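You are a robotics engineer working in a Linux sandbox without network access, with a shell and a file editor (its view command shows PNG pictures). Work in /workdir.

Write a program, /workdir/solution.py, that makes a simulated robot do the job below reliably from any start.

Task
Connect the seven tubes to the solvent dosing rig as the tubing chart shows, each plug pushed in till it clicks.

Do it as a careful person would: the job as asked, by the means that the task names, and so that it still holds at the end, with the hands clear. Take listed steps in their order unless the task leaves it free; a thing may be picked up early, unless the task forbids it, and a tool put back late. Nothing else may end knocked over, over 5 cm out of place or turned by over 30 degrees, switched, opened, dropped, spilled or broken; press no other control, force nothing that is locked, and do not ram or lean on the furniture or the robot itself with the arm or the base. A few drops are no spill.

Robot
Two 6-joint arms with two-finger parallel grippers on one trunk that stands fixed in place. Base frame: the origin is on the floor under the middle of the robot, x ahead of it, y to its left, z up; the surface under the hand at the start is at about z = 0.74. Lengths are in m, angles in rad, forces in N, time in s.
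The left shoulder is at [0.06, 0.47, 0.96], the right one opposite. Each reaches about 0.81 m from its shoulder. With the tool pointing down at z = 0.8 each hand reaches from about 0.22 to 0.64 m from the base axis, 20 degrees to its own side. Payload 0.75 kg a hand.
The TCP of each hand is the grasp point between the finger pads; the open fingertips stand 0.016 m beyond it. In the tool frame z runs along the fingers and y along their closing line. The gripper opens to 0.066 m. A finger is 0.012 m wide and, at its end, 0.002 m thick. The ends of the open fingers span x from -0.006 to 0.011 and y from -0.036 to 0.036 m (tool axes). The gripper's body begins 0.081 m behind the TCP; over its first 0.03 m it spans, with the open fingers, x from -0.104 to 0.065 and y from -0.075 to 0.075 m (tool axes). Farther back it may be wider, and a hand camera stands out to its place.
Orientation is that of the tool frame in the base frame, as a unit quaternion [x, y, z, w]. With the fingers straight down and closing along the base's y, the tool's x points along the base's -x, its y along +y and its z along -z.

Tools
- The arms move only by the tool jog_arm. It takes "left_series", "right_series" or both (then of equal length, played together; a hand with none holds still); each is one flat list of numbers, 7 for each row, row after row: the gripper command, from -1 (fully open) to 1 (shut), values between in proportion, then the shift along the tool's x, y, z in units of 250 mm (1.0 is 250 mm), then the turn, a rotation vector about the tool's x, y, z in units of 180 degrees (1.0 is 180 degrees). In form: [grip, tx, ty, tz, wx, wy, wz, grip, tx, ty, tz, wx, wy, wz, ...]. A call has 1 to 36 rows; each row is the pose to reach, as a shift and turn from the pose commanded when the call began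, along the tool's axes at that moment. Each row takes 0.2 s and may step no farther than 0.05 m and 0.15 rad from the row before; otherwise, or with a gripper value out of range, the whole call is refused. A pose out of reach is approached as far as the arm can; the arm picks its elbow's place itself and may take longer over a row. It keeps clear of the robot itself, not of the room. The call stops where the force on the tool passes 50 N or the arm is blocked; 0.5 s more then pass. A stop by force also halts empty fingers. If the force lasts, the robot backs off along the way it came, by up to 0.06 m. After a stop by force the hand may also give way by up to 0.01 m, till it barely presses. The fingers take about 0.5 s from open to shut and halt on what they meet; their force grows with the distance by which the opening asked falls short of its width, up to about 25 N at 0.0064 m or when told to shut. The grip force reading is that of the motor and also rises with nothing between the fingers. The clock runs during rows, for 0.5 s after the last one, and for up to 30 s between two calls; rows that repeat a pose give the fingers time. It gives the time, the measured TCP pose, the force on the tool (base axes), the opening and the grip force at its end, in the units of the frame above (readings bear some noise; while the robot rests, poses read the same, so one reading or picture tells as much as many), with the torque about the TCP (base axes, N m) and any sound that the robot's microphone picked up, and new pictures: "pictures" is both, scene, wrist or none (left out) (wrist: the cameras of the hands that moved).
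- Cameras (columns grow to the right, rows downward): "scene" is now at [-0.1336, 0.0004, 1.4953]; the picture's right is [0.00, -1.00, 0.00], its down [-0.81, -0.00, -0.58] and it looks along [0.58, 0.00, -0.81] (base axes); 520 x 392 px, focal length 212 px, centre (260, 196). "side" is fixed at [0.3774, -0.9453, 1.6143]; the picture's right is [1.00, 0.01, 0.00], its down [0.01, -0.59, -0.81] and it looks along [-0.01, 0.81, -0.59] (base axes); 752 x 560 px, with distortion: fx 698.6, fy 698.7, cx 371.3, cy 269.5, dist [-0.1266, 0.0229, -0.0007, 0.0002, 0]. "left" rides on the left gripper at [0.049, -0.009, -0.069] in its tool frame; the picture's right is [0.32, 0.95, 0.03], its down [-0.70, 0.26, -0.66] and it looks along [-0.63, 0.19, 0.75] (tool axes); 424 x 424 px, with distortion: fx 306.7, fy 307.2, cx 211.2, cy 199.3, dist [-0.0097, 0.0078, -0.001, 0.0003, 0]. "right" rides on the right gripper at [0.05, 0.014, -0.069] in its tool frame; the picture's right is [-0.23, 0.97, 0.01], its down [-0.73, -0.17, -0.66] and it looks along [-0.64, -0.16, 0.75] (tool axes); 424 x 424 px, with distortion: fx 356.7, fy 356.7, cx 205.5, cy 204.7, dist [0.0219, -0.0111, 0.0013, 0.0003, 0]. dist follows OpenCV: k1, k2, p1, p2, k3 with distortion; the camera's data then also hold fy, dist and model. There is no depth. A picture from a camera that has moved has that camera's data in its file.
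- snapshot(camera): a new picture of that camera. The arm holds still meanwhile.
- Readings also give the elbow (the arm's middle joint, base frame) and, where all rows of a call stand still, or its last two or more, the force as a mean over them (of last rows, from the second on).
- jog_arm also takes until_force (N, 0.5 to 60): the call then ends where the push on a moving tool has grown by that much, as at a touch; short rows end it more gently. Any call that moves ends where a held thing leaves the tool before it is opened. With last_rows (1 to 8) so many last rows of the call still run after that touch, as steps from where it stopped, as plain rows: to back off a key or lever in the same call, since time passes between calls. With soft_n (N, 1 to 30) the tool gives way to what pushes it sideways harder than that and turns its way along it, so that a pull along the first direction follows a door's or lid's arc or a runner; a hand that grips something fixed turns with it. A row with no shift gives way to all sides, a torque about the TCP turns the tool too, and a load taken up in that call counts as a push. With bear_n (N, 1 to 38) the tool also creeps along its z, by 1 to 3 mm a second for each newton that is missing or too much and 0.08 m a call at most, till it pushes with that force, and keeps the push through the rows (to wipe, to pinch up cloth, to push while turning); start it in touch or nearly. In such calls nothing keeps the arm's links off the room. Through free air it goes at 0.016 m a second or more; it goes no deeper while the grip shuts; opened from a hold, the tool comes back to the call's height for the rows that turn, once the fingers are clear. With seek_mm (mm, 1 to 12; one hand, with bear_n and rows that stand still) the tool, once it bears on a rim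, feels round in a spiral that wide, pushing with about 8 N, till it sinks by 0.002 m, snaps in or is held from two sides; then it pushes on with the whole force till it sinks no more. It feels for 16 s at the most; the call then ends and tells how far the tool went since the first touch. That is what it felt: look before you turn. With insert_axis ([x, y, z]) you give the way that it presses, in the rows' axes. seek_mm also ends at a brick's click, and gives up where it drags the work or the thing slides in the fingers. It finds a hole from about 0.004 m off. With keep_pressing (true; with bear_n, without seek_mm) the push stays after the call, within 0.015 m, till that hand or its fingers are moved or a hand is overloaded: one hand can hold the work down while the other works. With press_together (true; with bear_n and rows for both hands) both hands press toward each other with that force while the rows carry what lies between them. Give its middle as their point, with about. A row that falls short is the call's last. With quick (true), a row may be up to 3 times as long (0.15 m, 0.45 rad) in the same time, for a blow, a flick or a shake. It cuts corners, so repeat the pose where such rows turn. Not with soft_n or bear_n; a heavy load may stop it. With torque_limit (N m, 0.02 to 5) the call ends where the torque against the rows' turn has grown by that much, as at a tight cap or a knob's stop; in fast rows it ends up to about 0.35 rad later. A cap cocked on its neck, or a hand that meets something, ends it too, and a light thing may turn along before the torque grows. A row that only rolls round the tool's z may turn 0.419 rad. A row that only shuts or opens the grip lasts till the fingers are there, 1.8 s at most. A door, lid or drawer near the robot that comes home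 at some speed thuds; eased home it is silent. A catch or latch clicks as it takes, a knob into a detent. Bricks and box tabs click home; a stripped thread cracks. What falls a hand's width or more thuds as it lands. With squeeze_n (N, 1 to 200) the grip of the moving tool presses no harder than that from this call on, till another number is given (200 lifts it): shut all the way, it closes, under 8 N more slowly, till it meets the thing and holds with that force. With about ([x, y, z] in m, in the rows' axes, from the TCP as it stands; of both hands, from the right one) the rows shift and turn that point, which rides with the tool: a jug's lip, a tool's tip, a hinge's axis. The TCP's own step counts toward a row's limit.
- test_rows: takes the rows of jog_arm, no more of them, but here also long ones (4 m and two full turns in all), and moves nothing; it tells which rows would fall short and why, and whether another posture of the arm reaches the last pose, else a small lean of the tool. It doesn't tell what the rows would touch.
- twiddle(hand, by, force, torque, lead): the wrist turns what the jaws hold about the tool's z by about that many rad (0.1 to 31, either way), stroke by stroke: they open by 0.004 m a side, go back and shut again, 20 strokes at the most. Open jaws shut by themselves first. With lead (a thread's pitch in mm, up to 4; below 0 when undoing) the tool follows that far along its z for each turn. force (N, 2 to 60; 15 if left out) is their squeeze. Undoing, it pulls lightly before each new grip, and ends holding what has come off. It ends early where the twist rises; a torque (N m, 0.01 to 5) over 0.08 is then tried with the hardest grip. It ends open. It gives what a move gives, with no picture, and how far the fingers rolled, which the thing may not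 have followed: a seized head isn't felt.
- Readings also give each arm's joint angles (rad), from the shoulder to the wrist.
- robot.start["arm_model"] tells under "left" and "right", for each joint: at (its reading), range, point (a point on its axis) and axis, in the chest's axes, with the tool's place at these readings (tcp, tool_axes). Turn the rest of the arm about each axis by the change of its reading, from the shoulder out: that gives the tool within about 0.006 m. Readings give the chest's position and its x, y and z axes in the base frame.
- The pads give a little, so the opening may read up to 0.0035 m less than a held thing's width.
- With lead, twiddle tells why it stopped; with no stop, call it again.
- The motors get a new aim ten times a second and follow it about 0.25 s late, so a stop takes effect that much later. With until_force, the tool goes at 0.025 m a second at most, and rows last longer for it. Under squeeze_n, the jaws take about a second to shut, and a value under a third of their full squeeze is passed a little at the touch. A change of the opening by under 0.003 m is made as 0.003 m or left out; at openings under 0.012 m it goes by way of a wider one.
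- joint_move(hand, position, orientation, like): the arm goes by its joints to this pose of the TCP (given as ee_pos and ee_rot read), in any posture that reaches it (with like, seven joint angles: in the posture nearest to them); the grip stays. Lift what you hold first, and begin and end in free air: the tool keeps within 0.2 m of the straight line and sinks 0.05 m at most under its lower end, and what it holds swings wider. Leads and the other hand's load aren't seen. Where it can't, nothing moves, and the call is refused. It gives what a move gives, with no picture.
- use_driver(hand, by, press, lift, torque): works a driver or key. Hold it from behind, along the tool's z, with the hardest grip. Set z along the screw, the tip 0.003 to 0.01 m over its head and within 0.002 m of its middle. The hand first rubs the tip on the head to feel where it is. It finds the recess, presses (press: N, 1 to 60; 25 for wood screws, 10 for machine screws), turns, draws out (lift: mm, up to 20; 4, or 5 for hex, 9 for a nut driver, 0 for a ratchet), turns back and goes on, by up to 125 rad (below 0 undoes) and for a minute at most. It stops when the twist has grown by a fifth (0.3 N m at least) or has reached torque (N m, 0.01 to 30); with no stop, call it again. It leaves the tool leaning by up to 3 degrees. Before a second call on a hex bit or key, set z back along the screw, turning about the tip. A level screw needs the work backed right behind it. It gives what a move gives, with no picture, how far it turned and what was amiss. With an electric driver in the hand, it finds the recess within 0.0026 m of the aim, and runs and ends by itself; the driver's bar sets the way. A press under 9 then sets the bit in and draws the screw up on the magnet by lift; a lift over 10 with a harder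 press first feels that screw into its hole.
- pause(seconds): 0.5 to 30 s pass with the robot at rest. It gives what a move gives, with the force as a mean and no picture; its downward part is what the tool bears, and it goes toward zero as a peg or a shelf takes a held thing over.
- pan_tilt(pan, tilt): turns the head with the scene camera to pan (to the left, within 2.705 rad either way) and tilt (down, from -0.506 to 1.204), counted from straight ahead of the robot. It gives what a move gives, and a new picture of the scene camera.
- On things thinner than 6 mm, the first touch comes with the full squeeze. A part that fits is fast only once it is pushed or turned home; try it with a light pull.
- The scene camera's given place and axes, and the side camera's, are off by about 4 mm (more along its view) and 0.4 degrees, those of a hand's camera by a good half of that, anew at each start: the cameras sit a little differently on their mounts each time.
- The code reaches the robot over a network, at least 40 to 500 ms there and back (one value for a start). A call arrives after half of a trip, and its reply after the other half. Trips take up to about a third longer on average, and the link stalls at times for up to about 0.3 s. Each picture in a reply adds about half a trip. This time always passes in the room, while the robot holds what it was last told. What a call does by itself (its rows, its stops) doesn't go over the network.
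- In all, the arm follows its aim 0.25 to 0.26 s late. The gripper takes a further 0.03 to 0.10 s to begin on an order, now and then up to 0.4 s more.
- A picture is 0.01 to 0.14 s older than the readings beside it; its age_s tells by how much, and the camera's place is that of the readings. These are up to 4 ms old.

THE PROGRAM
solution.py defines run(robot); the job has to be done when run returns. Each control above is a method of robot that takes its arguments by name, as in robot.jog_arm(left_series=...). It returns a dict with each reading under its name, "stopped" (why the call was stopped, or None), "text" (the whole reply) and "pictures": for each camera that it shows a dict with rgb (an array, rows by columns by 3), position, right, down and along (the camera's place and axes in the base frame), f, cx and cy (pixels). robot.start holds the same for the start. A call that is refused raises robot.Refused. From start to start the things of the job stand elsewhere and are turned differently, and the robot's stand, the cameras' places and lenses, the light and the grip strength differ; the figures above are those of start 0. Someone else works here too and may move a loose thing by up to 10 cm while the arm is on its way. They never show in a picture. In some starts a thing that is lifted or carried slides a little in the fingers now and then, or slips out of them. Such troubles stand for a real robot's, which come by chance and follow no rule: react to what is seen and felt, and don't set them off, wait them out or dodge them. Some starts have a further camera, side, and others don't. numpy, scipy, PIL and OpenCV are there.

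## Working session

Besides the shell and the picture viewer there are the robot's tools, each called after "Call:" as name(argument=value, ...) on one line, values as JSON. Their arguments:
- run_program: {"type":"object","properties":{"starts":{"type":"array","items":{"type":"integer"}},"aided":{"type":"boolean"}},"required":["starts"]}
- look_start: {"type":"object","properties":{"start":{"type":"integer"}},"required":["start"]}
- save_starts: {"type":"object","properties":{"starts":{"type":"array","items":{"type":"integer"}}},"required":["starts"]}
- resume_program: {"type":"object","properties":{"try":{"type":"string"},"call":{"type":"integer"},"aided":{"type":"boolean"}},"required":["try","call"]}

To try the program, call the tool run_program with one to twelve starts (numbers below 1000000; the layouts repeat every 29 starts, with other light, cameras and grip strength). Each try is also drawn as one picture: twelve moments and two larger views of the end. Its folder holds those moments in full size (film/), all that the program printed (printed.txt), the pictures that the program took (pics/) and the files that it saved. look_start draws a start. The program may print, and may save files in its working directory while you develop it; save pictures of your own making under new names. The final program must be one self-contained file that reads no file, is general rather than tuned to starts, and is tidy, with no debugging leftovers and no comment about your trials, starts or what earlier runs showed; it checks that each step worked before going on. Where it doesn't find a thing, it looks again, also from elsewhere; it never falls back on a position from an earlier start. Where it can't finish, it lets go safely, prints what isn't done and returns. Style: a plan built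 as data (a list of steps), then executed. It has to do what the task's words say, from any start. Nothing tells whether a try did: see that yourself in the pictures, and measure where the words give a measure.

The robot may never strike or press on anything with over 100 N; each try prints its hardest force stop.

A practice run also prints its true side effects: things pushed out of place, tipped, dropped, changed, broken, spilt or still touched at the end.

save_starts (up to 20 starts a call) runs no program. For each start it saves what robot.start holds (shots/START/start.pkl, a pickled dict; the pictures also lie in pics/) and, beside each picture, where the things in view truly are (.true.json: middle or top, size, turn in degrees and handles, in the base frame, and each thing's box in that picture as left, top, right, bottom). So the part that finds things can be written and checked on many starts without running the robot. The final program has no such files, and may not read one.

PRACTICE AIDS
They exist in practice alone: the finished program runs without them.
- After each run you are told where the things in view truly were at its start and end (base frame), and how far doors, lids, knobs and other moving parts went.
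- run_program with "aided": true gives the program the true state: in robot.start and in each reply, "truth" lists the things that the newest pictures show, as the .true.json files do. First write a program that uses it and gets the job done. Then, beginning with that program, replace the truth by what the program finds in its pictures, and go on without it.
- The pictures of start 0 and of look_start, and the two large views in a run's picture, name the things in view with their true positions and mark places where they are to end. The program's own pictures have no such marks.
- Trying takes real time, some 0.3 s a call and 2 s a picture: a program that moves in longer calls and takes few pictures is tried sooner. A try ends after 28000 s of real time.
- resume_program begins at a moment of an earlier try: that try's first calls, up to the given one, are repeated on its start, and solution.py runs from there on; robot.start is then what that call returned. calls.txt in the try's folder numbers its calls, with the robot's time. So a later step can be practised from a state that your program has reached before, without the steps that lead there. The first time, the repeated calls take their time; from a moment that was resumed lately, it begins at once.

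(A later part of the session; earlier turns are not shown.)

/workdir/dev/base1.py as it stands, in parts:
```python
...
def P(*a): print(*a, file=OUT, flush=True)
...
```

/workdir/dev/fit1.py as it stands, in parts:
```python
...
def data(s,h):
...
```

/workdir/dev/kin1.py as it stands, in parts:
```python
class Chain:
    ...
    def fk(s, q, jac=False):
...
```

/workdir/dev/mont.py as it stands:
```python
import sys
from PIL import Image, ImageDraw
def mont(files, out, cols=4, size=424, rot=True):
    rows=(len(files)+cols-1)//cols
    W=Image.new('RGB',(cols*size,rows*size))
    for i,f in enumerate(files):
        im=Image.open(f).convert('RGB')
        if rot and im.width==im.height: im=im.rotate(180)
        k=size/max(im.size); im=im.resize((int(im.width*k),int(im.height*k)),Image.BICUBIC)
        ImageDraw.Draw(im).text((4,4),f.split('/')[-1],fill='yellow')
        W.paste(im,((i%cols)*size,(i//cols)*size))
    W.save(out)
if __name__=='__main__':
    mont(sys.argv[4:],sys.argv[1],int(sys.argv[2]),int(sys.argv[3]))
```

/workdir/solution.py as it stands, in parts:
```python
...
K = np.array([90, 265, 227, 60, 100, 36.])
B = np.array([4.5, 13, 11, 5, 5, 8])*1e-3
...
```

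View /workdir/v/b.png

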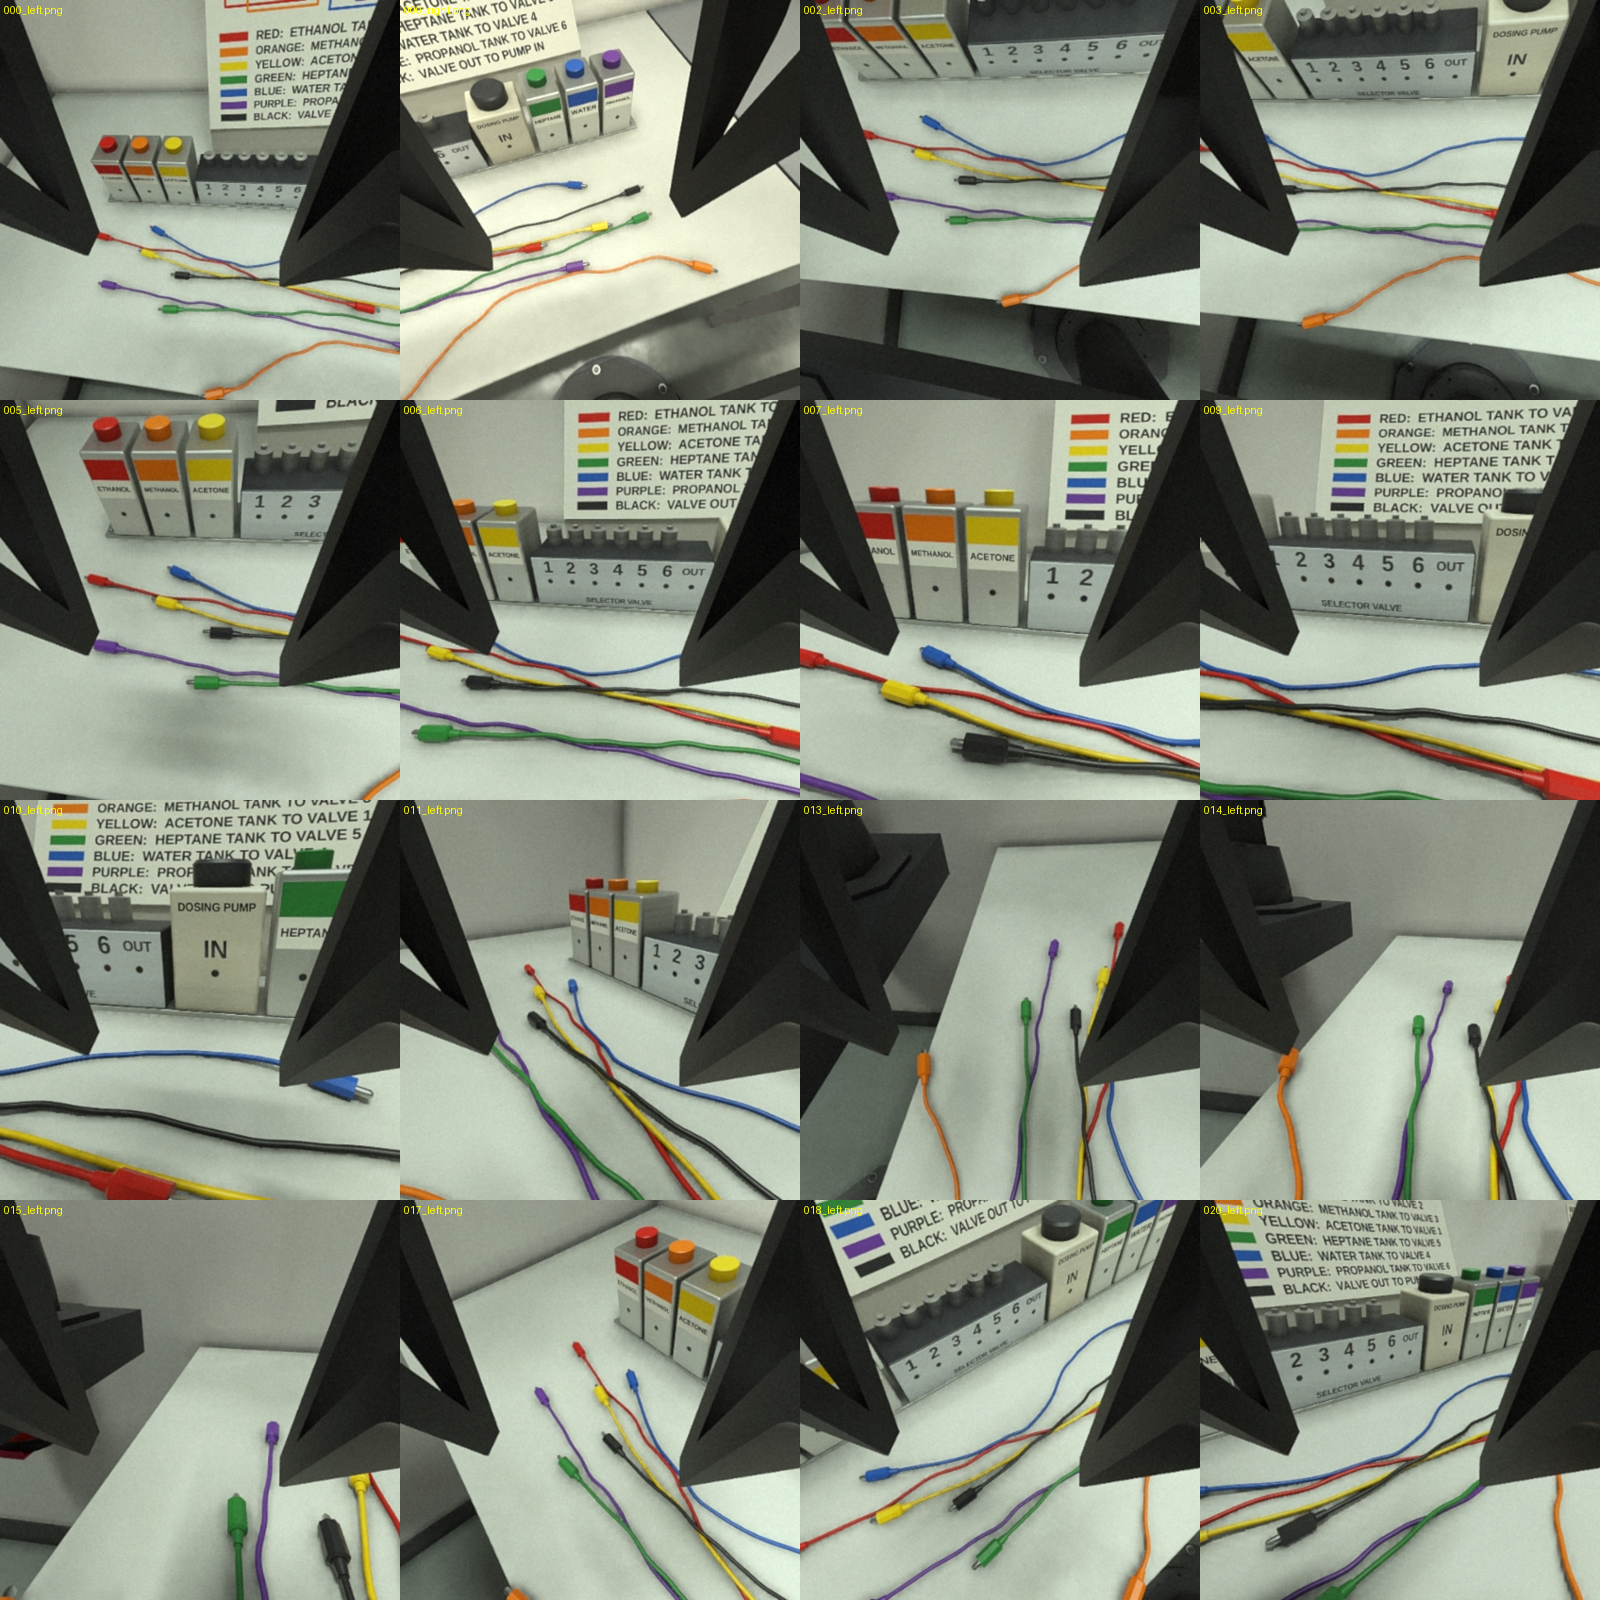

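```bash
cd /workdir; for r in 005_start0 008_start4 008_start17; do ls runs/$r/pics | grep png | tr '\n' ' '; echo; done; python3 dev/mont.py v/b.png 4 400 $(ls runs/005_start0/pics/*left.png | sed -n 2,5p) $(ls runs/008_start4/pics/*left.png | sed -n '2,3p;5p;7p') $(ls runs/008_start17/pics/*left.png | sed -n '2,3p;5p;7p')
```

```text
000_left.png 000_right.png 000_scene.png 000_side.png 008_left.png 011_left.png 012_left.png 013_left.png 014_left.png 015_left.png 017_left.png 023_left.png 028_left.png 029_right.png 030_left.png 032_right.png 033_left.png 034_right.png 035_left.png 036_right.png 
000_left.png 000_right.png 000_scene.png 000_side.png 008_left.png 011_left.png 012_left.png 014_left.png 015_left.png 023_left.png 025_left.png 027_left.png 028_left.png 030_left.png 031_left.png 039_left.png 041_left.png 042_left.png 044_left.png 045_left.png 053_left.png 055_left.png 057_left.png 059_left.png 061_left.png 064_left.png 065_left.png 067_left.png 069_left.png 072_left.png 073_left.png 074_left.png 077_left.png 079_left.png 080_left.png 082_left.png 084_left.png 086_left.png 088_left.png 089_left.png 091_left.png 094_left.png 095_left.png 097_left.png 099_left.png 
000_left.png 000_right.png 000_scene.png 000_side.png 008_left.png 011_left.png 012_left.png 014_left.png 015_left.png 017_left.png 024_left.png 027_left.png 028_left.png 030_left.png 031_left.png 039_left.png 041_left.png 042_left.png 044_left.png 045_left.png 047_left.png 054_left.png 057_left.png 058_left.png 060_left.png 061_left.png 062_left.png 064_left.png 
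```

View /workdir/v/b.png

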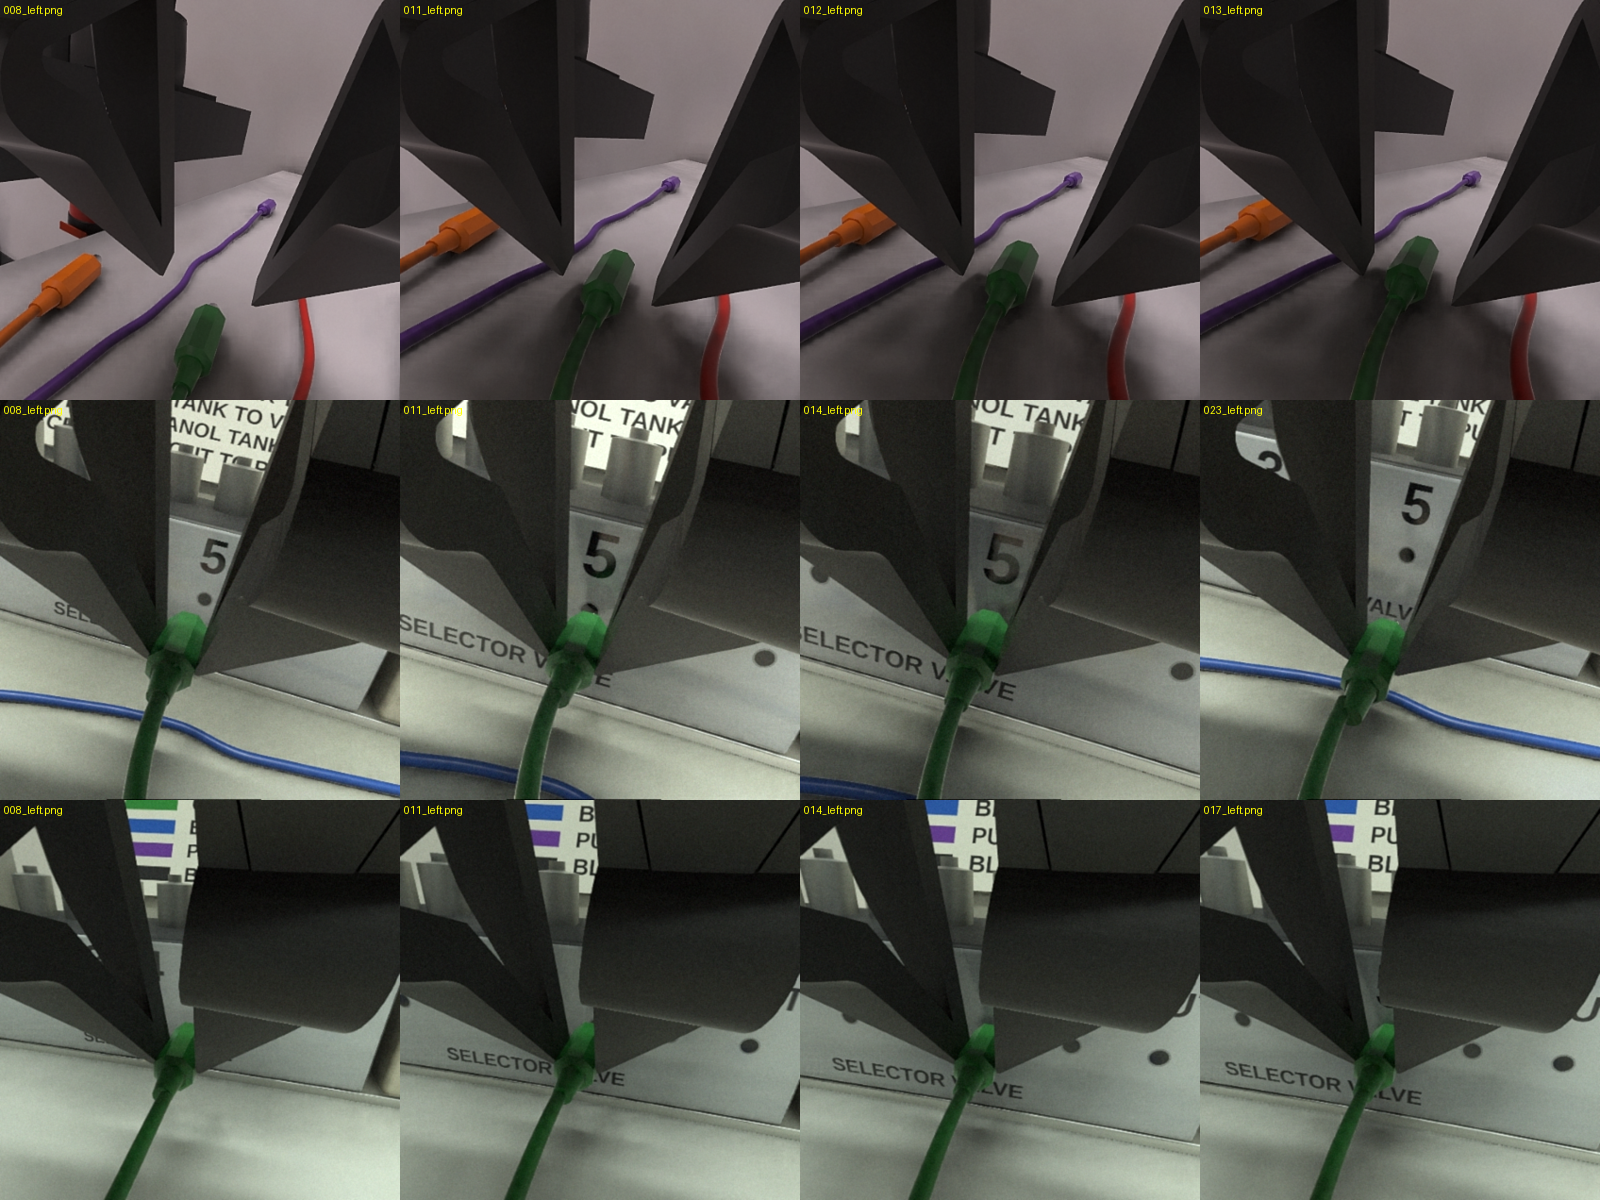

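```bash
cd /workdir; cat > dev/t.py <<'E'
import pickle,numpy as np,sys
from scipy.spatial.transform import Rotation as Rot
exec(open('dev/kin1.py').read())
np.set_printoptions(precision=4,suppress=True,linewidth=200)
for n in (0,5,11):
  s=pickle.load(open(f'shots/{n}/start.pkl','rb'))
  print(s['chest position'],s['chest axes'],s['left_ee_pos'],s['right_ee_pos'],s['head pan, tilt'])
  for h in ('left','right'):
    C=Chain(s['arm_model'][h],[0,0,.96])
    R=np.eye(3);t=np.zeros(3);A=[];P=[]
    for k in range(6):
        a=-C.at[k]; Rj=np.eye(3)+np.sin(a)*C.K[k]+(1-np.cos(a))*C.K2[k]
        A.append(R@C.ax[k]);P.append(R@C.pt[k]+t); t=t+R@(C.pt[k]-Rj@C.pt[k]);R=R@Rj
    if n<6: print(h); print(np.c_[A,P]); print(*C.fk(np.zeros(6)))
E
python3 dev/t.py; cat runs/008_start4/calls.txt | head -14 | cut -c1-200; cat runs/008_start4/pics/008_left.json
```

```text
[0.0001, -0.0002, 0.96] [[1.0, -0.0004, 0.0], [0.0004, 1.0, 0.0], [0.0, 0.0, 1.0]] [0.2853, 0.3073, 1.1415] [0.3514, -0.017, 1.0086] [0.003, 0.951]
left
[[ 0.      0.     -1.      0.06    0.47    0.9119]
 [-0.0001  1.      0.      0.06    0.47    0.96  ]
 [-0.0001  1.      0.      0.1195  0.47    1.26  ]
 [-0.      0.     -1.      0.1195  0.47    1.46  ]
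 [-0.0001  1.      0.      0.1195  0.47    1.5601]
 [ 0.0001  0.     -1.      0.1195  0.47    1.6649]]
[0.1195 0.4699 1.7598] [[ 1.      0.0007 -0.0009]
 [-0.0007  1.     -0.    ]
 [ 0.0009  0.      1.    ]]
right
[[ 0.      0.      1.      0.06   -0.47    0.912 ]
 [ 0.0001  1.      0.      0.06   -0.47    0.96  ]
 [ 0.0001  1.      0.      0.1196 -0.47    1.26  ]
 [ 0.0002 -0.      1.      0.1196 -0.4699  1.46  ]
 [ 0.0001  1.      0.      0.1196 -0.47    1.56  ]
 [ 0.0002 -0.      1.      0.1197 -0.4701  1.6649]]
[ 0.1197 -0.47    1.7598] [[ 1.     -0.0007 -0.0006]
 [ 0.0007  1.     -0.    ]
 [ 0.0006  0.      1.    ]]
[-0.0, 0.0001, 0.9601] [[1.0, 0.0, 0.0], [0.0, 1.0, 0.0], [0.0, 0.0, 1.0]] [0.2985, 0.1918, 1.1277] [0.2792, -0.0726, 1.0742] [0.22, 1.009]
left
[[ 0.      0.     -1.      0.06    0.47    0.912 ]
 [ 0.      1.      0.      0.06    0.47    0.96  ]
 [ 0.      1.     -0.      0.1195  0.47    1.26  ]
 [ 0.     -0.     -1.      0.1196  0.47    1.46  ]
 [ 0.      1.      0.      0.1195  0.47    1.56  ]
 [ 0.0001  0.     -1.      0.1194  0.47    1.6648]]
[0.1194 0.47   1.7597] [[ 1.      0.0008 -0.0009]
 [-0.0008  1.     -0.    ]
 [ 0.0009  0.      1.    ]]
right
[[ 0.      0.      1.      0.06   -0.47    0.9119]
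 [ 0.      1.      0.      0.06   -0.47    0.96  ]
 [ 0.      1.     -0.      0.1196 -0.47    1.26  ]
 [-0.      0.      1.      0.1196 -0.47    1.46  ]
 [-0.      1.     -0.      0.1196 -0.47    1.56  ]
 [-0.     -0.0001  1.      0.1196 -0.47    1.6647]]
[ 0.1195 -0.47    1.7597] [[ 1.     -0.0008 -0.0008]
 [ 0.0008  1.     -0.    ]
 [ 0.0008  0.      1.    ]]
[0.0, -0.0001, 0.9599] [[1.0, 0.0, 0.0], [0.0, 1.0, 0.0], [0.0, 0.0, 1.0]] [0.3286, 0.2591, 1.0533] [0.2865, -0.0022, 1.0128] [0.209, 0.918]
1 1.8 s joint_move
2 4.0 s joint_move
3 5.3 s jog_arm
4 6.3 s jog_arm
5 8.0 s jog_arm
6 9.3 s jog_arm
7 12.7 s jog_arm
8 14.2 s jog_arm
9 15.7 s jog_arm
10 20.2 s jog_arm
11 23.0 s jog_arm
12 25.7 s jog_arm
13 27.0 s jog_arm
14 29.1 s jog_arm
{"position": [0.429, 0.1198, 0.8391], "right": [-0.1176, 0.9683, -0.2207], "down": [0.3831, 0.2492, 0.8895], "along": [0.9162, 0.0201, -0.4002], "f": 359.1, "cx": 214.0, "cy": 221.8, "fy": 358.5, "dist": [0.0405, -0.0108, -0.0003, -0.0013, 0], "model": "radial", "age_s": 0.107}
```

```bash
cd /workdir; mkdir -p src; cat > src/a_head.py <<'E'
"""Connect the seven tubes to the solvent dosing rig as its tubing chart shows.

The rig's labels and ports serve to calibrate both arms, the chart gives the
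plan, and every plug is then found, picked, eased into its port and pushed till
it clicks.  Lengths are in m, angles in rad, forces in N, places in the base frame.
"""
from dataclasses import dataclass, field
from itertools import product

import cv2
import numpy as np
from scipy import ndimage
from scipy.optimize import least_squares, linear_sum_assignment, minimize
from scipy.spatial.transform import Rotation

MM = 1e-3
DEG = np.pi / 180
UP = np.array([0.0, 0.0, 1.0])
TABLE_GUESS = 0.74

HUES = {"red": (-18, 12), "orange": (14, 38), "yellow": (41, 72),
        "green": (90, 165), "blue": (195, 240), "purple": (250, 300)}
BLACK = "black"
COLOURS = (*HUES, BLACK)


# ------------------------------------------------------------------ geometry

def rot_y(a):
    c, s = np.cos(a), np.sin(a)
    return np.array([[c, 0, s], [0, 1, 0], [-s, 0, c]])


def rot_z(a):
    c, s = np.cos(a), np.sin(a)
    return np.array([[c, -s, 0], [s, c, 0], [0, 0, 1]])


def turn(vector):
    return cv2.Rodrigues(np.asarray(vector, float))[0]


def turn_vector(matrix):
    return Rotation.from_matrix(matrix).as_rotvec()


def unit(v):
    return v / np.linalg.norm(v)


def wrap(a):
    return (a + np.pi) % (2 * np.pi) - np.pi


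def heading(yaw):
    return np.array([np.cos(yaw), np.sin(yaw), 0.0])


def tool_axes(yaw, pitch, roll=0.0):
    """Fingers down, swung forward along yaw by pitch, then rolled about that heading."""
    return turn(roll * heading(yaw)) @ rot_z(yaw) @ rot_y(np.pi - pitch)


class Chain:
    """Closed-form kinematics of one arm, with the mirrored joints' signs folded in."""

    JOINTS = [0, 1, 3, 4, 5, 6]

    def __init__(self, model, chest):
        point = np.array(model["point"])
        side = np.sign(model["axis"][0][2])
        upper = point[3] - point[1]
        self.sign = np.array([side, 1, 1, side, 1, side])
        self.range = np.array(model["range"])[self.JOINTS]
        self.shoulder = point[1] + np.round(chest, 3)
        self.upper = np.linalg.norm(upper)
        self.fore = np.linalg.norm(point[5] - point[3])
        self.tool = np.linalg.norm(model["tcp"] - point[5])
        self.crook = np.arctan2(upper @ heading(side * model["at"][0]), upper[2]) - model["at"][1]

    def from_reading(self, angles):
        return np.array(angles)[self.JOINTS] * self.sign

    def to_reading(self, q):
        return np.insert(q * self.sign, 2, 0.0).tolist()

    def elbow_and_wrist(self, q):
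        out, a, b = heading(q[0]), q[1] + self.crook, q[1] + q[2]
        elbow = self.shoulder + self.upper * (out * np.sin(a) + UP * np.cos(a))
        return elbow, elbow + self.fore * (out * np.sin(b) + UP * np.cos(b))

    def pose(self, q):
        axes = rot_z(q[0]) @ rot_y(q[1] + q[2]) @ rot_z(q[3]) @ rot_y(q[4]) @ rot_z(q[5])
        return self.elbow_and_wrist(q)[1] + self.tool * axes[:, 2], axes

    def joints(self, place, axes):
        """Elbow-up, wrist-down joint angles for a tool pose, or None if it is too far."""
        w = place - self.tool * axes[:, 2] - self.shoulder
        cosine = (w @ w - self.upper ** 2 - self.fore ** 2) / (2 * self.upper * self.fore)
        if abs(cosine) > 1:
            return None
        bend, swing = np.arccos(cosine), np.arctan2(w[1], w[0])
        lean = (np.arctan2(np.hypot(w[0], w[1]), w[2])
                - np.arctan2(self.fore * np.sin(bend), self.upper + self.fore * cosine))
        m = (rot_z(swing) @ rot_y(lean + bend)).T @ axes
        return np.array([swing, lean - self.crook, bend + self.crook, np.arctan2(m[1, 2], m[0, 2]),
                         np.arccos(np.clip(m[2, 2], -1, 1)), np.arctan2(m[2, 1], -m[2, 0])])

    def levers(self, q):
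        """Motion of the TCP for a unit turn of each joint (6 x 3)."""
        place, axes = self.pose(q)
        elbow, wrist = self.elbow_and_wrist(q)
        fore = rot_z(q[0]) @ rot_y(q[1] + q[2])
        pivots = [self.shoulder, self.shoulder, elbow, wrist, wrist, wrist]
        about = [UP, fore[:, 1], fore[:, 1], fore[:, 2], (fore @ rot_z(q[3]))[:, 1], axes[:, 2]]
        return np.cross(about, place - np.array(pivots))

    def ease(self, q):
        """How far a posture is from joint limits, a straight elbow and a straight wrist."""
        if q is None:
            return -1.0
        return min((q - self.range[:, 0]).min(), (self.range[:, 1] - q).min(),
                   q[2] - self.crook - 0.25, q[4] - 0.12)


# ------------------------------------------------------------------- pictures

def ramp(x, low, high):
    return np.clip((x - low) / (high - low), 0, 1)


def hue_share(hue, colour):
    low, high = HUES[colour]
    away = np.abs((hue - (low + high) / 2 + 180) % 360 - 180) - (high - low) / 2
    return ramp(away, 2.5, -0.5)


class Picture:
    """A white-balanced picture with its camera's lens and pose."""

    def __init__(self, data):
        self.place = np.array(data["position"], float)
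        self.axes = np.column_stack([data["right"], data["down"], data["along"]])
        self.focal = np.array([data["f"], data.get("fy", data["f"])])
        self.centre = np.array([data["cx"], data["cy"]])
        self.dist = data.get("dist", np.zeros(5))
        rgb = np.asarray(data["rgb"], np.float32)
        pixels = cv2.blur(rgb, (3, 3))[::3, ::3].reshape(-1, 3)
        lit = pixels[(pixels.max(1) < 245) & (pixels.min(1) > 70)]
        cast = np.median(lit / lit.mean(1, keepdims=True), axis=0) if len(lit) > 50 else 1.0
        balanced = np.minimum(rgb / cast, 255 / np.max(cast)) / 255
        self.rgb = cv2.GaussianBlur(balanced.astype(np.float32), (0, 0), 0.5)
        self.grey = self.rgb.mean(-1)
        self.hue, self.saturation, self.value = cv2.split(cv2.cvtColor(self.rgb, cv2.COLOR_RGB2HSV))
        self.chroma = self.saturation * self.value

    def project(self, points, pose=None):
        """Pixels of points; those far outside the view are put far outside the picture."""
        place, axes = pose or (self.place, self.axes)
        local = (np.asarray(points) - place) @ axes
        depth = np.maximum(local[..., 2], 1e-4)
        x, y = np.clip(local[..., 0] / depth, -1.6, 1.6), np.clip(local[..., 1] / depth, -1.6, 1.6)
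        k1, k2, p1, p2, k3 = self.dist
        r2 = np.minimum(x * x + y * y, 1.5)
        radial = 1 + r2 * (k1 + r2 * (k2 + r2 * k3))
        bent = np.stack([x * radial + 2 * p1 * x * y + p2 * (r2 + 2 * x * x),
                         y * radial + p1 * (r2 + 2 * y * y) + 2 * p2 * x * y], -1)
        return bent * self.focal + self.centre

    def sample(self, layer, points, outside=0.0):
        """Values of an image layer at a two-dimensional array of points."""
        return cv2.remap(layer, self.project(points).astype(np.float32), None, cv2.INTER_LINEAR,
                         borderMode=cv2.BORDER_CONSTANT, borderValue=outside)
E
cat > dev/t.py <<'E'
import pickle,sys
exec(open('src/a_head.py').read())
np.set_printoptions(precision=2,suppress=True,linewidth=200)
OB=[];ims=[]
for n in range(29):
  s=pickle.load(open(f'shots/{n}/start.pkl','rb'))
  for h in ('left','right'):
    C=Chain(s['arm_model'][h],s['chest position']); q=C.from_reading(s[h+'_joint angles']); p,R=C.pose(q)
    assert abs(p-s[h+'_ee_pos']).max()<0.001 and abs(C.joints(p,R)-q).max()<1e-9
    p=np.array(s[h+'_ee_pos']); P=Picture(s['pictures'][h])
    for sg in (-1,1):
        a=np.arange(-12,12.01,0.1)*MM; X,Y=np.meshgrid(a,a,indexing='ij'); T=np.stack([0.007+X,sg*(0.033+Y),0.017+0*X],-1)
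        g=P.sample(P.grey,p+T@R.T); lo,hi=np.percentile(g,[3,70]); m=g<(lo+hi)/2
        sc=np.where(m,X-0.6*Y,-9); i=np.unravel_index(sc.argmax(),sc.shape)
        OB.append((P,p,R,sg,P.project(p+R@T[i]),h,n))
        im=cv2.cvtColor((g**0.7*255).astype(np.uint8),cv2.COLOR_GRAY2BGR); cv2.circle(im,i[::-1],4,(0,0,255),-1); ims.append(cv2.resize(im,(120,120)))
def res(x): return np.array([P.project(p+R@(x*[1,sg,1]*MM))-u for P,p,R,sg,u,h,n in OB]).ravel()
f=least_squares(res,[7,33,17],loss='soft_l1',f_scale=5); print(f.x,np.median(abs(f.fun)))
r=f.fun.reshape(-1,2,2); print(np.percentile(abs(r[:,0]-r[:,1]),[50,80],axis=0),np.percentile(abs(r.mean(1)),[50,80],axis=0))
M=np.array([R.T@(P.place-p) for P,p,R,sg,u,h,n in OB])*1e3; print(M.min(0),M.max(0),np.percentile(abs(M[:,1]),[0,25,50,75,100]))
A=np.array([R.T@P.axes[:,2] for P,p,R,sg,u,h,n in OB]); print(A.min(0),A.max(0), min(o[0].focal[0] for o in OB),max(o[0].focal[0] for o in OB))
cv2.imwrite('v/a.png',np.vstack([np.hstack(ims[i*12:i*12+12]) for i in range(4)]))
E
python3 dev/t.py
```

```text
[15.73 22.75 14.2 ] 11.902218945291168
[[18.9  20.57]
 [39.51 43.65]] [[ 7.48  8.53]
 [16.43 13.27]]
[ 43.3  -20.3  -76.49] [ 55.09  19.04 -67.94] [ 6.65 11.03 15.13 17.01 20.3 ]
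[-0.65 -0.23  0.75] [-0.51  0.23  0.85] 285.6 369.8
```

View /workdir/v/a.png

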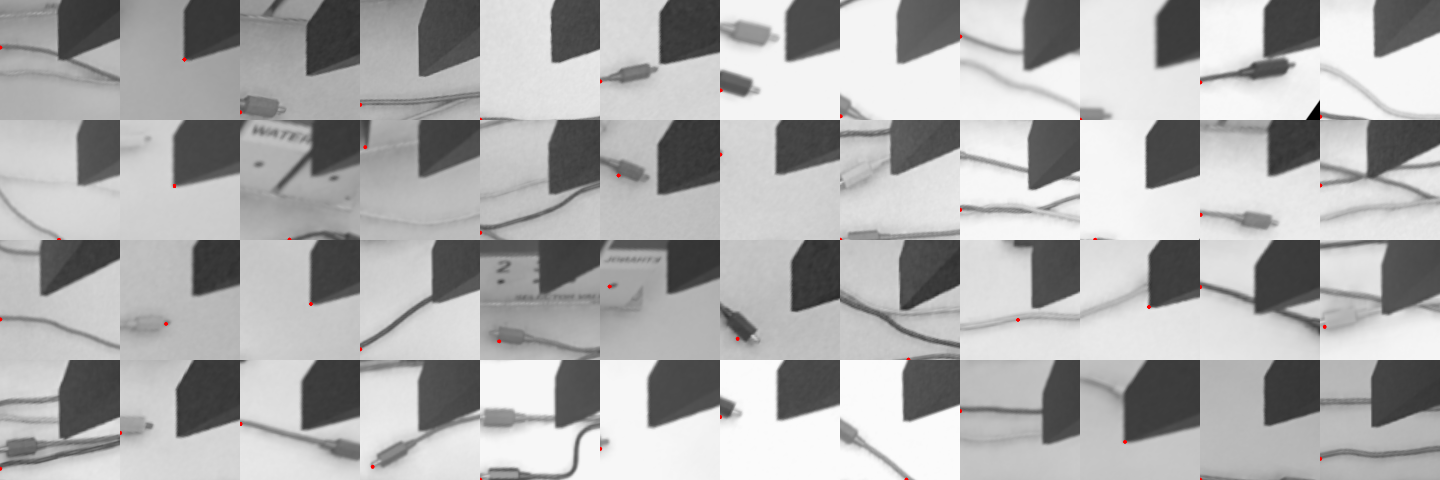

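```bash
cd /workdir; cat > dev/t.py <<'E'
import pickle,sys
exec(open('src/a_head.py').read())
np.set_printoptions(precision=2,suppress=True,linewidth=200)
OB=[];ims=[]
a=np.arange(-3,3.01,0.1); X,Y=np.meshgrid(a,a,indexing='ij'); W=cv2.GaussianBlur(1-((Y>0)&(X<-0.22*Y)).astype(np.float32),(0,0),3)
for n in range(29):
  s=pickle.load(open(f'shots/{n}/start.pkl','rb'))
  for h in ('left','right'):
    C=Chain(s['arm_model'][h],s['chest position']); q=C.from_reading(s[h+'_joint angles']); p,R=C.pose(q)
    p=np.array(s[h+'_ee_pos']); P=Picture(s['pictures'][h]); o=[]
    for sg in (-1,1):
        a=np.arange(-10,10.01,0.1)*MM; X,Y=np.meshgrid(a,a,indexing='ij'); T=np.stack([0.007+X,sg*(0.033+Y),0.017+0*X],-1)
        g=P.sample(P.value,p+T@R.T); m=cv2.matchTemplate(g,W,cv2.TM_CCOEFF_NORMED); i=np.array(np.unravel_index(m.argmax(),m.shape))+30
        if m.max()>0.9: o.append((P,p,R,sg,P.project(p+R@T[tuple(i)]),h,n,T[tuple(i)]))
    if len(o)==2: OB+=o
def res(x): return np.array([P.project(p+R@(x*[1,sg,1]*MM))-u for P,p,R,sg,u,h,n,_ in OB]).ravel()
f=least_squares(res,[7,33,17],loss='soft_l1',f_scale=5); print(len(OB),f.x,np.median(abs(f.fun)))
T=np.array([o[-1] for o in OB]).reshape(-1,2,3)*1e3
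for nm,v in (('x',T[:,:,0].mean(1)),('y',T[:,:,1].mean(1)),('dx',T[:,1,0]-T[:,0,0]),('w',T[:,1,1]-T[:,0,1])): print(nm,v.mean(),v.std(),v.min(),v.max())
E
python3 dev/t.py
```

```text
86 [ 7.14 34.24 18.89] 3.6117305562309383
x 8.036046511627866 1.4257321897559943 5.849999999999969 11.849999999999948
y -0.5372093023255797 1.6245247256042288 -3.899999999999988 3.499999999999986
dx 0.04418604651162779 0.24237423071002523 -0.4999999999999982 0.39999999999999947
w 67.0325581395348 1.6615656570434665 63.29999999999995 71.39999999999992
```

```bash
cd /workdir; cat > src/b_rig.py <<'E'


# ------------------------------------------------------------------------ rig

PORT_Y = np.array([303, 245, 187, 131, 101, 71, 41, 11, -19, -49, -116.5, -187.5, -245.5, -303.5]) * MM
TANK_PORTS = (0, 1, 2, 11, 12, 13)
VALVE_PORTS = (3, 4, 5, 6, 7, 8)
OUT_PORT, PUMP_PORT = 9, 10
HOLE_RADIUS = 3.15 * MM
LABEL_HEIGHT, LABEL_SIZE = 57.7 * MM, (46.8 * MM, 23.5 * MM)
PORT_OVER_TABLE = 44 * MM
RIG_MARKS = np.array([(0, y, 0) for y in PORT_Y] + [(0, PORT_Y[i], LABEL_HEIGHT) for i in TANK_PORTS])


class Rig:
    """Pose and size of the rig.  Its own axes run into its face, to the left and up."""

    def __init__(self, state):
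        self.state = np.array(state, float)
        self.origin, self.yaw, self.scale = self.state[:3], self.state[3], self.state[4]
        self.axes = rot_z(self.yaw)
        self.inward, self.left = self.axes[:, 0], self.axes[:, 1]
        self.table = self.origin[2] - PORT_OVER_TABLE * self.scale

    def at(self, local):
        return self.origin + self.scale * np.asarray(local) @ self.axes.T

    def local(self, points):
        return (np.asarray(points) - self.origin) @ self.axes / self.scale

    def port(self, index):
        return self.at(RIG_MARKS[index])


def tank_pattern():
    """Points on the tanks, weighted up where they are coloured and down where they are plain."""
    spots = [(0, y, z, 1) for y in (-17, 0, 17) for z in (51, 64)] + [(35, 0, 92, 2)]
    spots += [(0, y, z, -0.5) for y in (-17, 0, 17) for z in (30, 10, -15)]
    spots += [(0, y, 58, -0.5) for y in (-29, 29)] + [(8, y, 78, -0.5) for y in (-20, 20)]
    spots = np.array(spots, float)
    points = np.concatenate([spots[:, :3] * MM + (0, PORT_Y[i], 0) for i in TANK_PORTS])
    return points, np.tile(spots[:, 3], len(TANK_PORTS)) / 8


def colourfulness(picture):
    return ramp(picture.chroma / (picture.value + 0.1), 0.1, 0.35)


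def spot_rig(picture):
    """Rough pose of the rig in a picture from the head, and about how many tanks matched."""
    points, weights = tank_pattern()
    layer = colourfulness(picture)
    state = np.array([0.55, 0.0, TABLE_GUESS + PORT_OVER_TABLE, 0.0, 1.0])
    for (reach_x, reach_y), step, yaws, scales in (((0.2, 0.35), 0.01, np.arange(-0.44, 0.45, 0.04), [1.0]),
                                                   ((0.021, 0.021), 0.003, np.arange(-0.05, 0.051, 0.01),
                                                    np.arange(0.92, 1.09, 0.02))):
        shifts = np.array(list(product(np.arange(-reach_x, reach_x, step), np.arange(-reach_y, reach_y, step), [0])))
        found = []
        for yaw, scale in product(state[3] + yaws, scales):
            scores = picture.sample(layer, Rig([*state[:3], yaw, scale]).at(points) + shifts[:, None]) @ weights
            found.append((scores.max(), *(state[:3] + shifts[scores.argmax()]), yaw, scale))
        score, *state = max(found)
        state = np.array(state)
    return Rig(state), score
E
cat > dev/t.py <<'E'
import pickle,sys,json,time
exec(open('src/a_head.py').read());exec(open('src/b_rig.py').read())
np.set_printoptions(precision=3,suppress=True,linewidth=200)
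s=pickle.load(open(f'shots/0/start.pkl','rb')); A=Picture(s['pictures']['scene']);B=Picture(s['pictures']['side'])
for nm,a,b in (('plat',(79.5,235.5),(297,157)),('chartTL',(184,73),(597,118)),('chartTR',(281,73),(669,241))):
    f=least_squares(lambda x:np.r_[A.project(x)-a,B.project(x)-b],[.3,.2,.9]); print(nm,f.x,f.fun)
RG={}
for n in range(29):
    s=pickle.load(open(f'shots/{n}/start.pkl','rb')); t=time.time(); r,sc=spot_rig(Picture(s['pictures']['scene'])); RG[n]=r.state
    T=[t for t in json.load(open(f'shots/{n}/pics/000_scene.true.json'))['things'] if 'plug' in t['name']]
    d=sorted((round(-r.local(t['centre'])[0]*1e3),round(r.local(t['centre'])[1]*1e3),t['name'][:3]) for t in T)
    print(n,r.state,round(sc,1),len(T),[x for x in d if x[0]<85],min(t['centre'][0] for t in T))
pickle.dump(RG,open('dev/rigs.pkl','wb'))
E
python3 dev/t.py
```

```text
plat [0.173 0.617 0.829] [ 0.15   0.323  0.163 -0.207]
chartTL [0.804 0.324 1.069] [ 0.274  0.76   0.155 -0.412]
chartTR [ 0.81  -0.092  1.056] [ 1.344  3.364  0.634 -1.226]
0 [ 0.517  0.132  0.784 -0.01   1.04 ] 4.4 10 [(29, 243, 'yel'), (31, 150, 'blu'), (70, -285, 'blu')] 0.226
1 [ 0.584  0.089  0.784 -0.11   1.06 ] 3.6 10 [(41, -147, 'yel'), (67, 274, 'yel')] 0.261
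2 [ 0.523  0.13   0.784 -0.02   1.06 ] 5.2 10 [(12, 220, 'blu'), (18, -204, 'blu'), (49, -166, 'yel'), (70, 251, 'yel')] 0.248
3 [ 0.51   0.077  0.784 -0.12   0.98 ] 5.1 10 [(21, 176, 'blu'), (35, -149, 'yel'), (60, 318, 'yel')] 0.202
4 [ 0.58   0.11   0.784 -0.07   1.   ] 3.9 10 [(62, 292, 'yel'), (75, -293, 'blu'), (80, 160, 'blu')] 0.285
5 [ 0.523  0.073  0.784 -0.1    1.   ] 4.4 10 [(42, 139, 'blu'), (46, -98, 'red'), (82, 253, 'yel')] 0.225
6 [0.53  0.163 0.784 0.03  0.98 ] 3.2 10 [(2, 304, 'blu'), (35, -161, 'blu')] 0.291
7 [0.564 0.16  0.784 0.06  0.98 ] 4.1 10 [(27, -89, 'red'), (28, 244, 'yel'), (36, 95, 'blu'), (84, -184, 'yel')] 0.279
8 [ 0.573  0.106  0.784 -0.06   1.02 ] 2.8 10 [(81, -220, 'blu')] 0.296
9 [ 0.507  0.109  0.784 -0.05   1.02 ] 5.0 10 [(9, 159, 'blu'), (18, -289, 'blu'), (35, -176, 'yel'), (48, 277, 'yel'), (68, 74, 'gre')] 0.366
10 [ 0.574  0.148  0.784 -0.     1.04 ] 3.7 10 [(59, 256, 'yel')] 0.273
11 [0.553 0.145 0.784 0.01  1.04 ] 3.2 10 [(41, 120, 'blu'), (46, -107, 'yel'), (55, -323, 'blu')] 0.284
12 [ 0.557  0.166  0.784 -0.01   0.96 ] 2.9 10 [(5, -238, 'yel'), (6, 125, 'blu'), (62, -290, 'blu'), (69, 212, 'yel'), (74, 328, 'red')] 0.287
13 [0.56  0.176 0.784 0.04  1.   ] 3.6 10 [(39, -129, 'yel'), (73, 146, 'blu'), (82, -313, 'blu')] 0.297
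14 [0.57  0.129 0.784 0.04  0.94 ] 2.9 10 [(32, -34, 'yel'), (37, 230, 'blu')] 0.286
15 [ 0.55   0.086  0.784 -0.08   1.04 ] 2.7 10 [(10, 283, 'yel'), (25, -220, 'blu'), (26, 223, 'blu'), (77, -144, 'yel')] 0.256
16 [0.553 0.164 0.784 0.02  1.02 ] 3.3 10 [(22, 143, 'blu'), (43, -270, 'blu')] 0.308
17 [0.567 0.156 0.784 0.04  1.04 ] 3.6 10 [(62, 218, 'blu'), (81, 321, 'red'), (82, -203, 'blu')] 0.254
18 [ 0.577  0.138  0.784 -0.02   1.04 ] 3.6 10 [(43, -182, 'gre'), (53, 84, 'blu'), (70, 248, 'yel'), (71, -356, 'blu')] 0.314
19 [ 0.58   0.146  0.784 -0.01   1.02 ] 3.4 10 [(24, 339, 'yel'), (35, -361, 'blu'), (53, 279, 'red')] 0.299
20 [ 0.587  0.101  0.784 -0.05   1.06 ] 4.1 10 [(66, -289, 'blu'), (79, 240, 'yel')] 0.288
21 [ 0.577  0.089  0.784 -0.12   1.02 ] 4.5 10 [(39, -335, 'blu'), (54, 118, 'blu')] 0.286
22 [ 0.55   0.11   0.784 -0.07   1.   ] 4.4 10 [(32, 335, 'yel'), (49, -325, 'blu')] 0.249
23 [0.584 0.145 0.784 0.02  1.06 ] 3.4 10 [(24, -259, 'blu'), (24, 178, 'blu')] 0.267
24 [ 0.577  0.11   0.784 -0.05   1.06 ] 3.4 10 [(66, 203, 'blu'), (67, -85, 'red'), (77, -199, 'blu')] 0.335
25 [ 0.566  0.077  0.784 -0.1    1.02 ] 3.6 10 [(21, -174, 'red'), (50, 146, 'blu')] 0.257
26 [ 0.576  0.084  0.784 -0.1    1.02 ] 3.3 10 [(14, 108, 'blu'), (24, -216, 'yel'), (32, -344, 'blu'), (65, 235, 'yel'), (83, 309, 'red')] 0.244
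27 [0.543 0.156 0.784 0.05  1.04 ] 3.8 10 [(2, 272, 'yel'), (10, -67, 'red'), (20, -277, 'blu'), (31, -174, 'yel'), (69, 374, 'red')] 0.258
28 [ 0.563  0.087  0.784 -0.08   1.   ] 3.5 10 [(41, 159, 'blu'), (46, -304, 'blu'), (47, -359, 'gre'), (76, -224, 'yel')] 0.247
```

```bash
cd /workdir; cat > dev/t.py <<'E'
import pickle,sys,json,time
exec(open('src/a_head.py').read());exec(open('src/b_rig.py').read())
RG=pickle.load(open('dev/rigs.pkl','rb')); ims=[]
for n in range(29):
    s=pickle.load(open(f'shots/{n}/start.pkl','rb')); r=Rig(RG[n])
    for t in json.load(open(f'shots/{n}/pics/000_scene.true.json'))['things']:
        if 'plug' in t['name'] and -r.local(t['centre'])[0]<0.0205:
            h='left' if t['centre'][1]>0.1 else 'right'
            if 'side' in s['pictures'] and h=='right': h='side'
            P=Picture(s['pictures'][h]); u=P.project(t['centre'])
            im=cv2.getRectSubPix(s['pictures'][h]['rgb'],(130,130),tuple(u)); im=cv2.resize(im if h=='side' else im[::-1,::-1],(325,325),interpolation=cv2.INTER_CUBIC)
            cv2.putText(im,f"{n} {t['name'][:4]} z{t['centre'][2]} t{t['tilt']}",(4,16),0,0.5,(255,0,255),1); ims.append(im)
ims=ims[:12]; cv2.imwrite('v/a.png',np.vstack([np.hstack(ims[i*4:i*4+4]) for i in range(3)])[...,::-1])
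E
python3 dev/t.py
```

```text
(no output)
```

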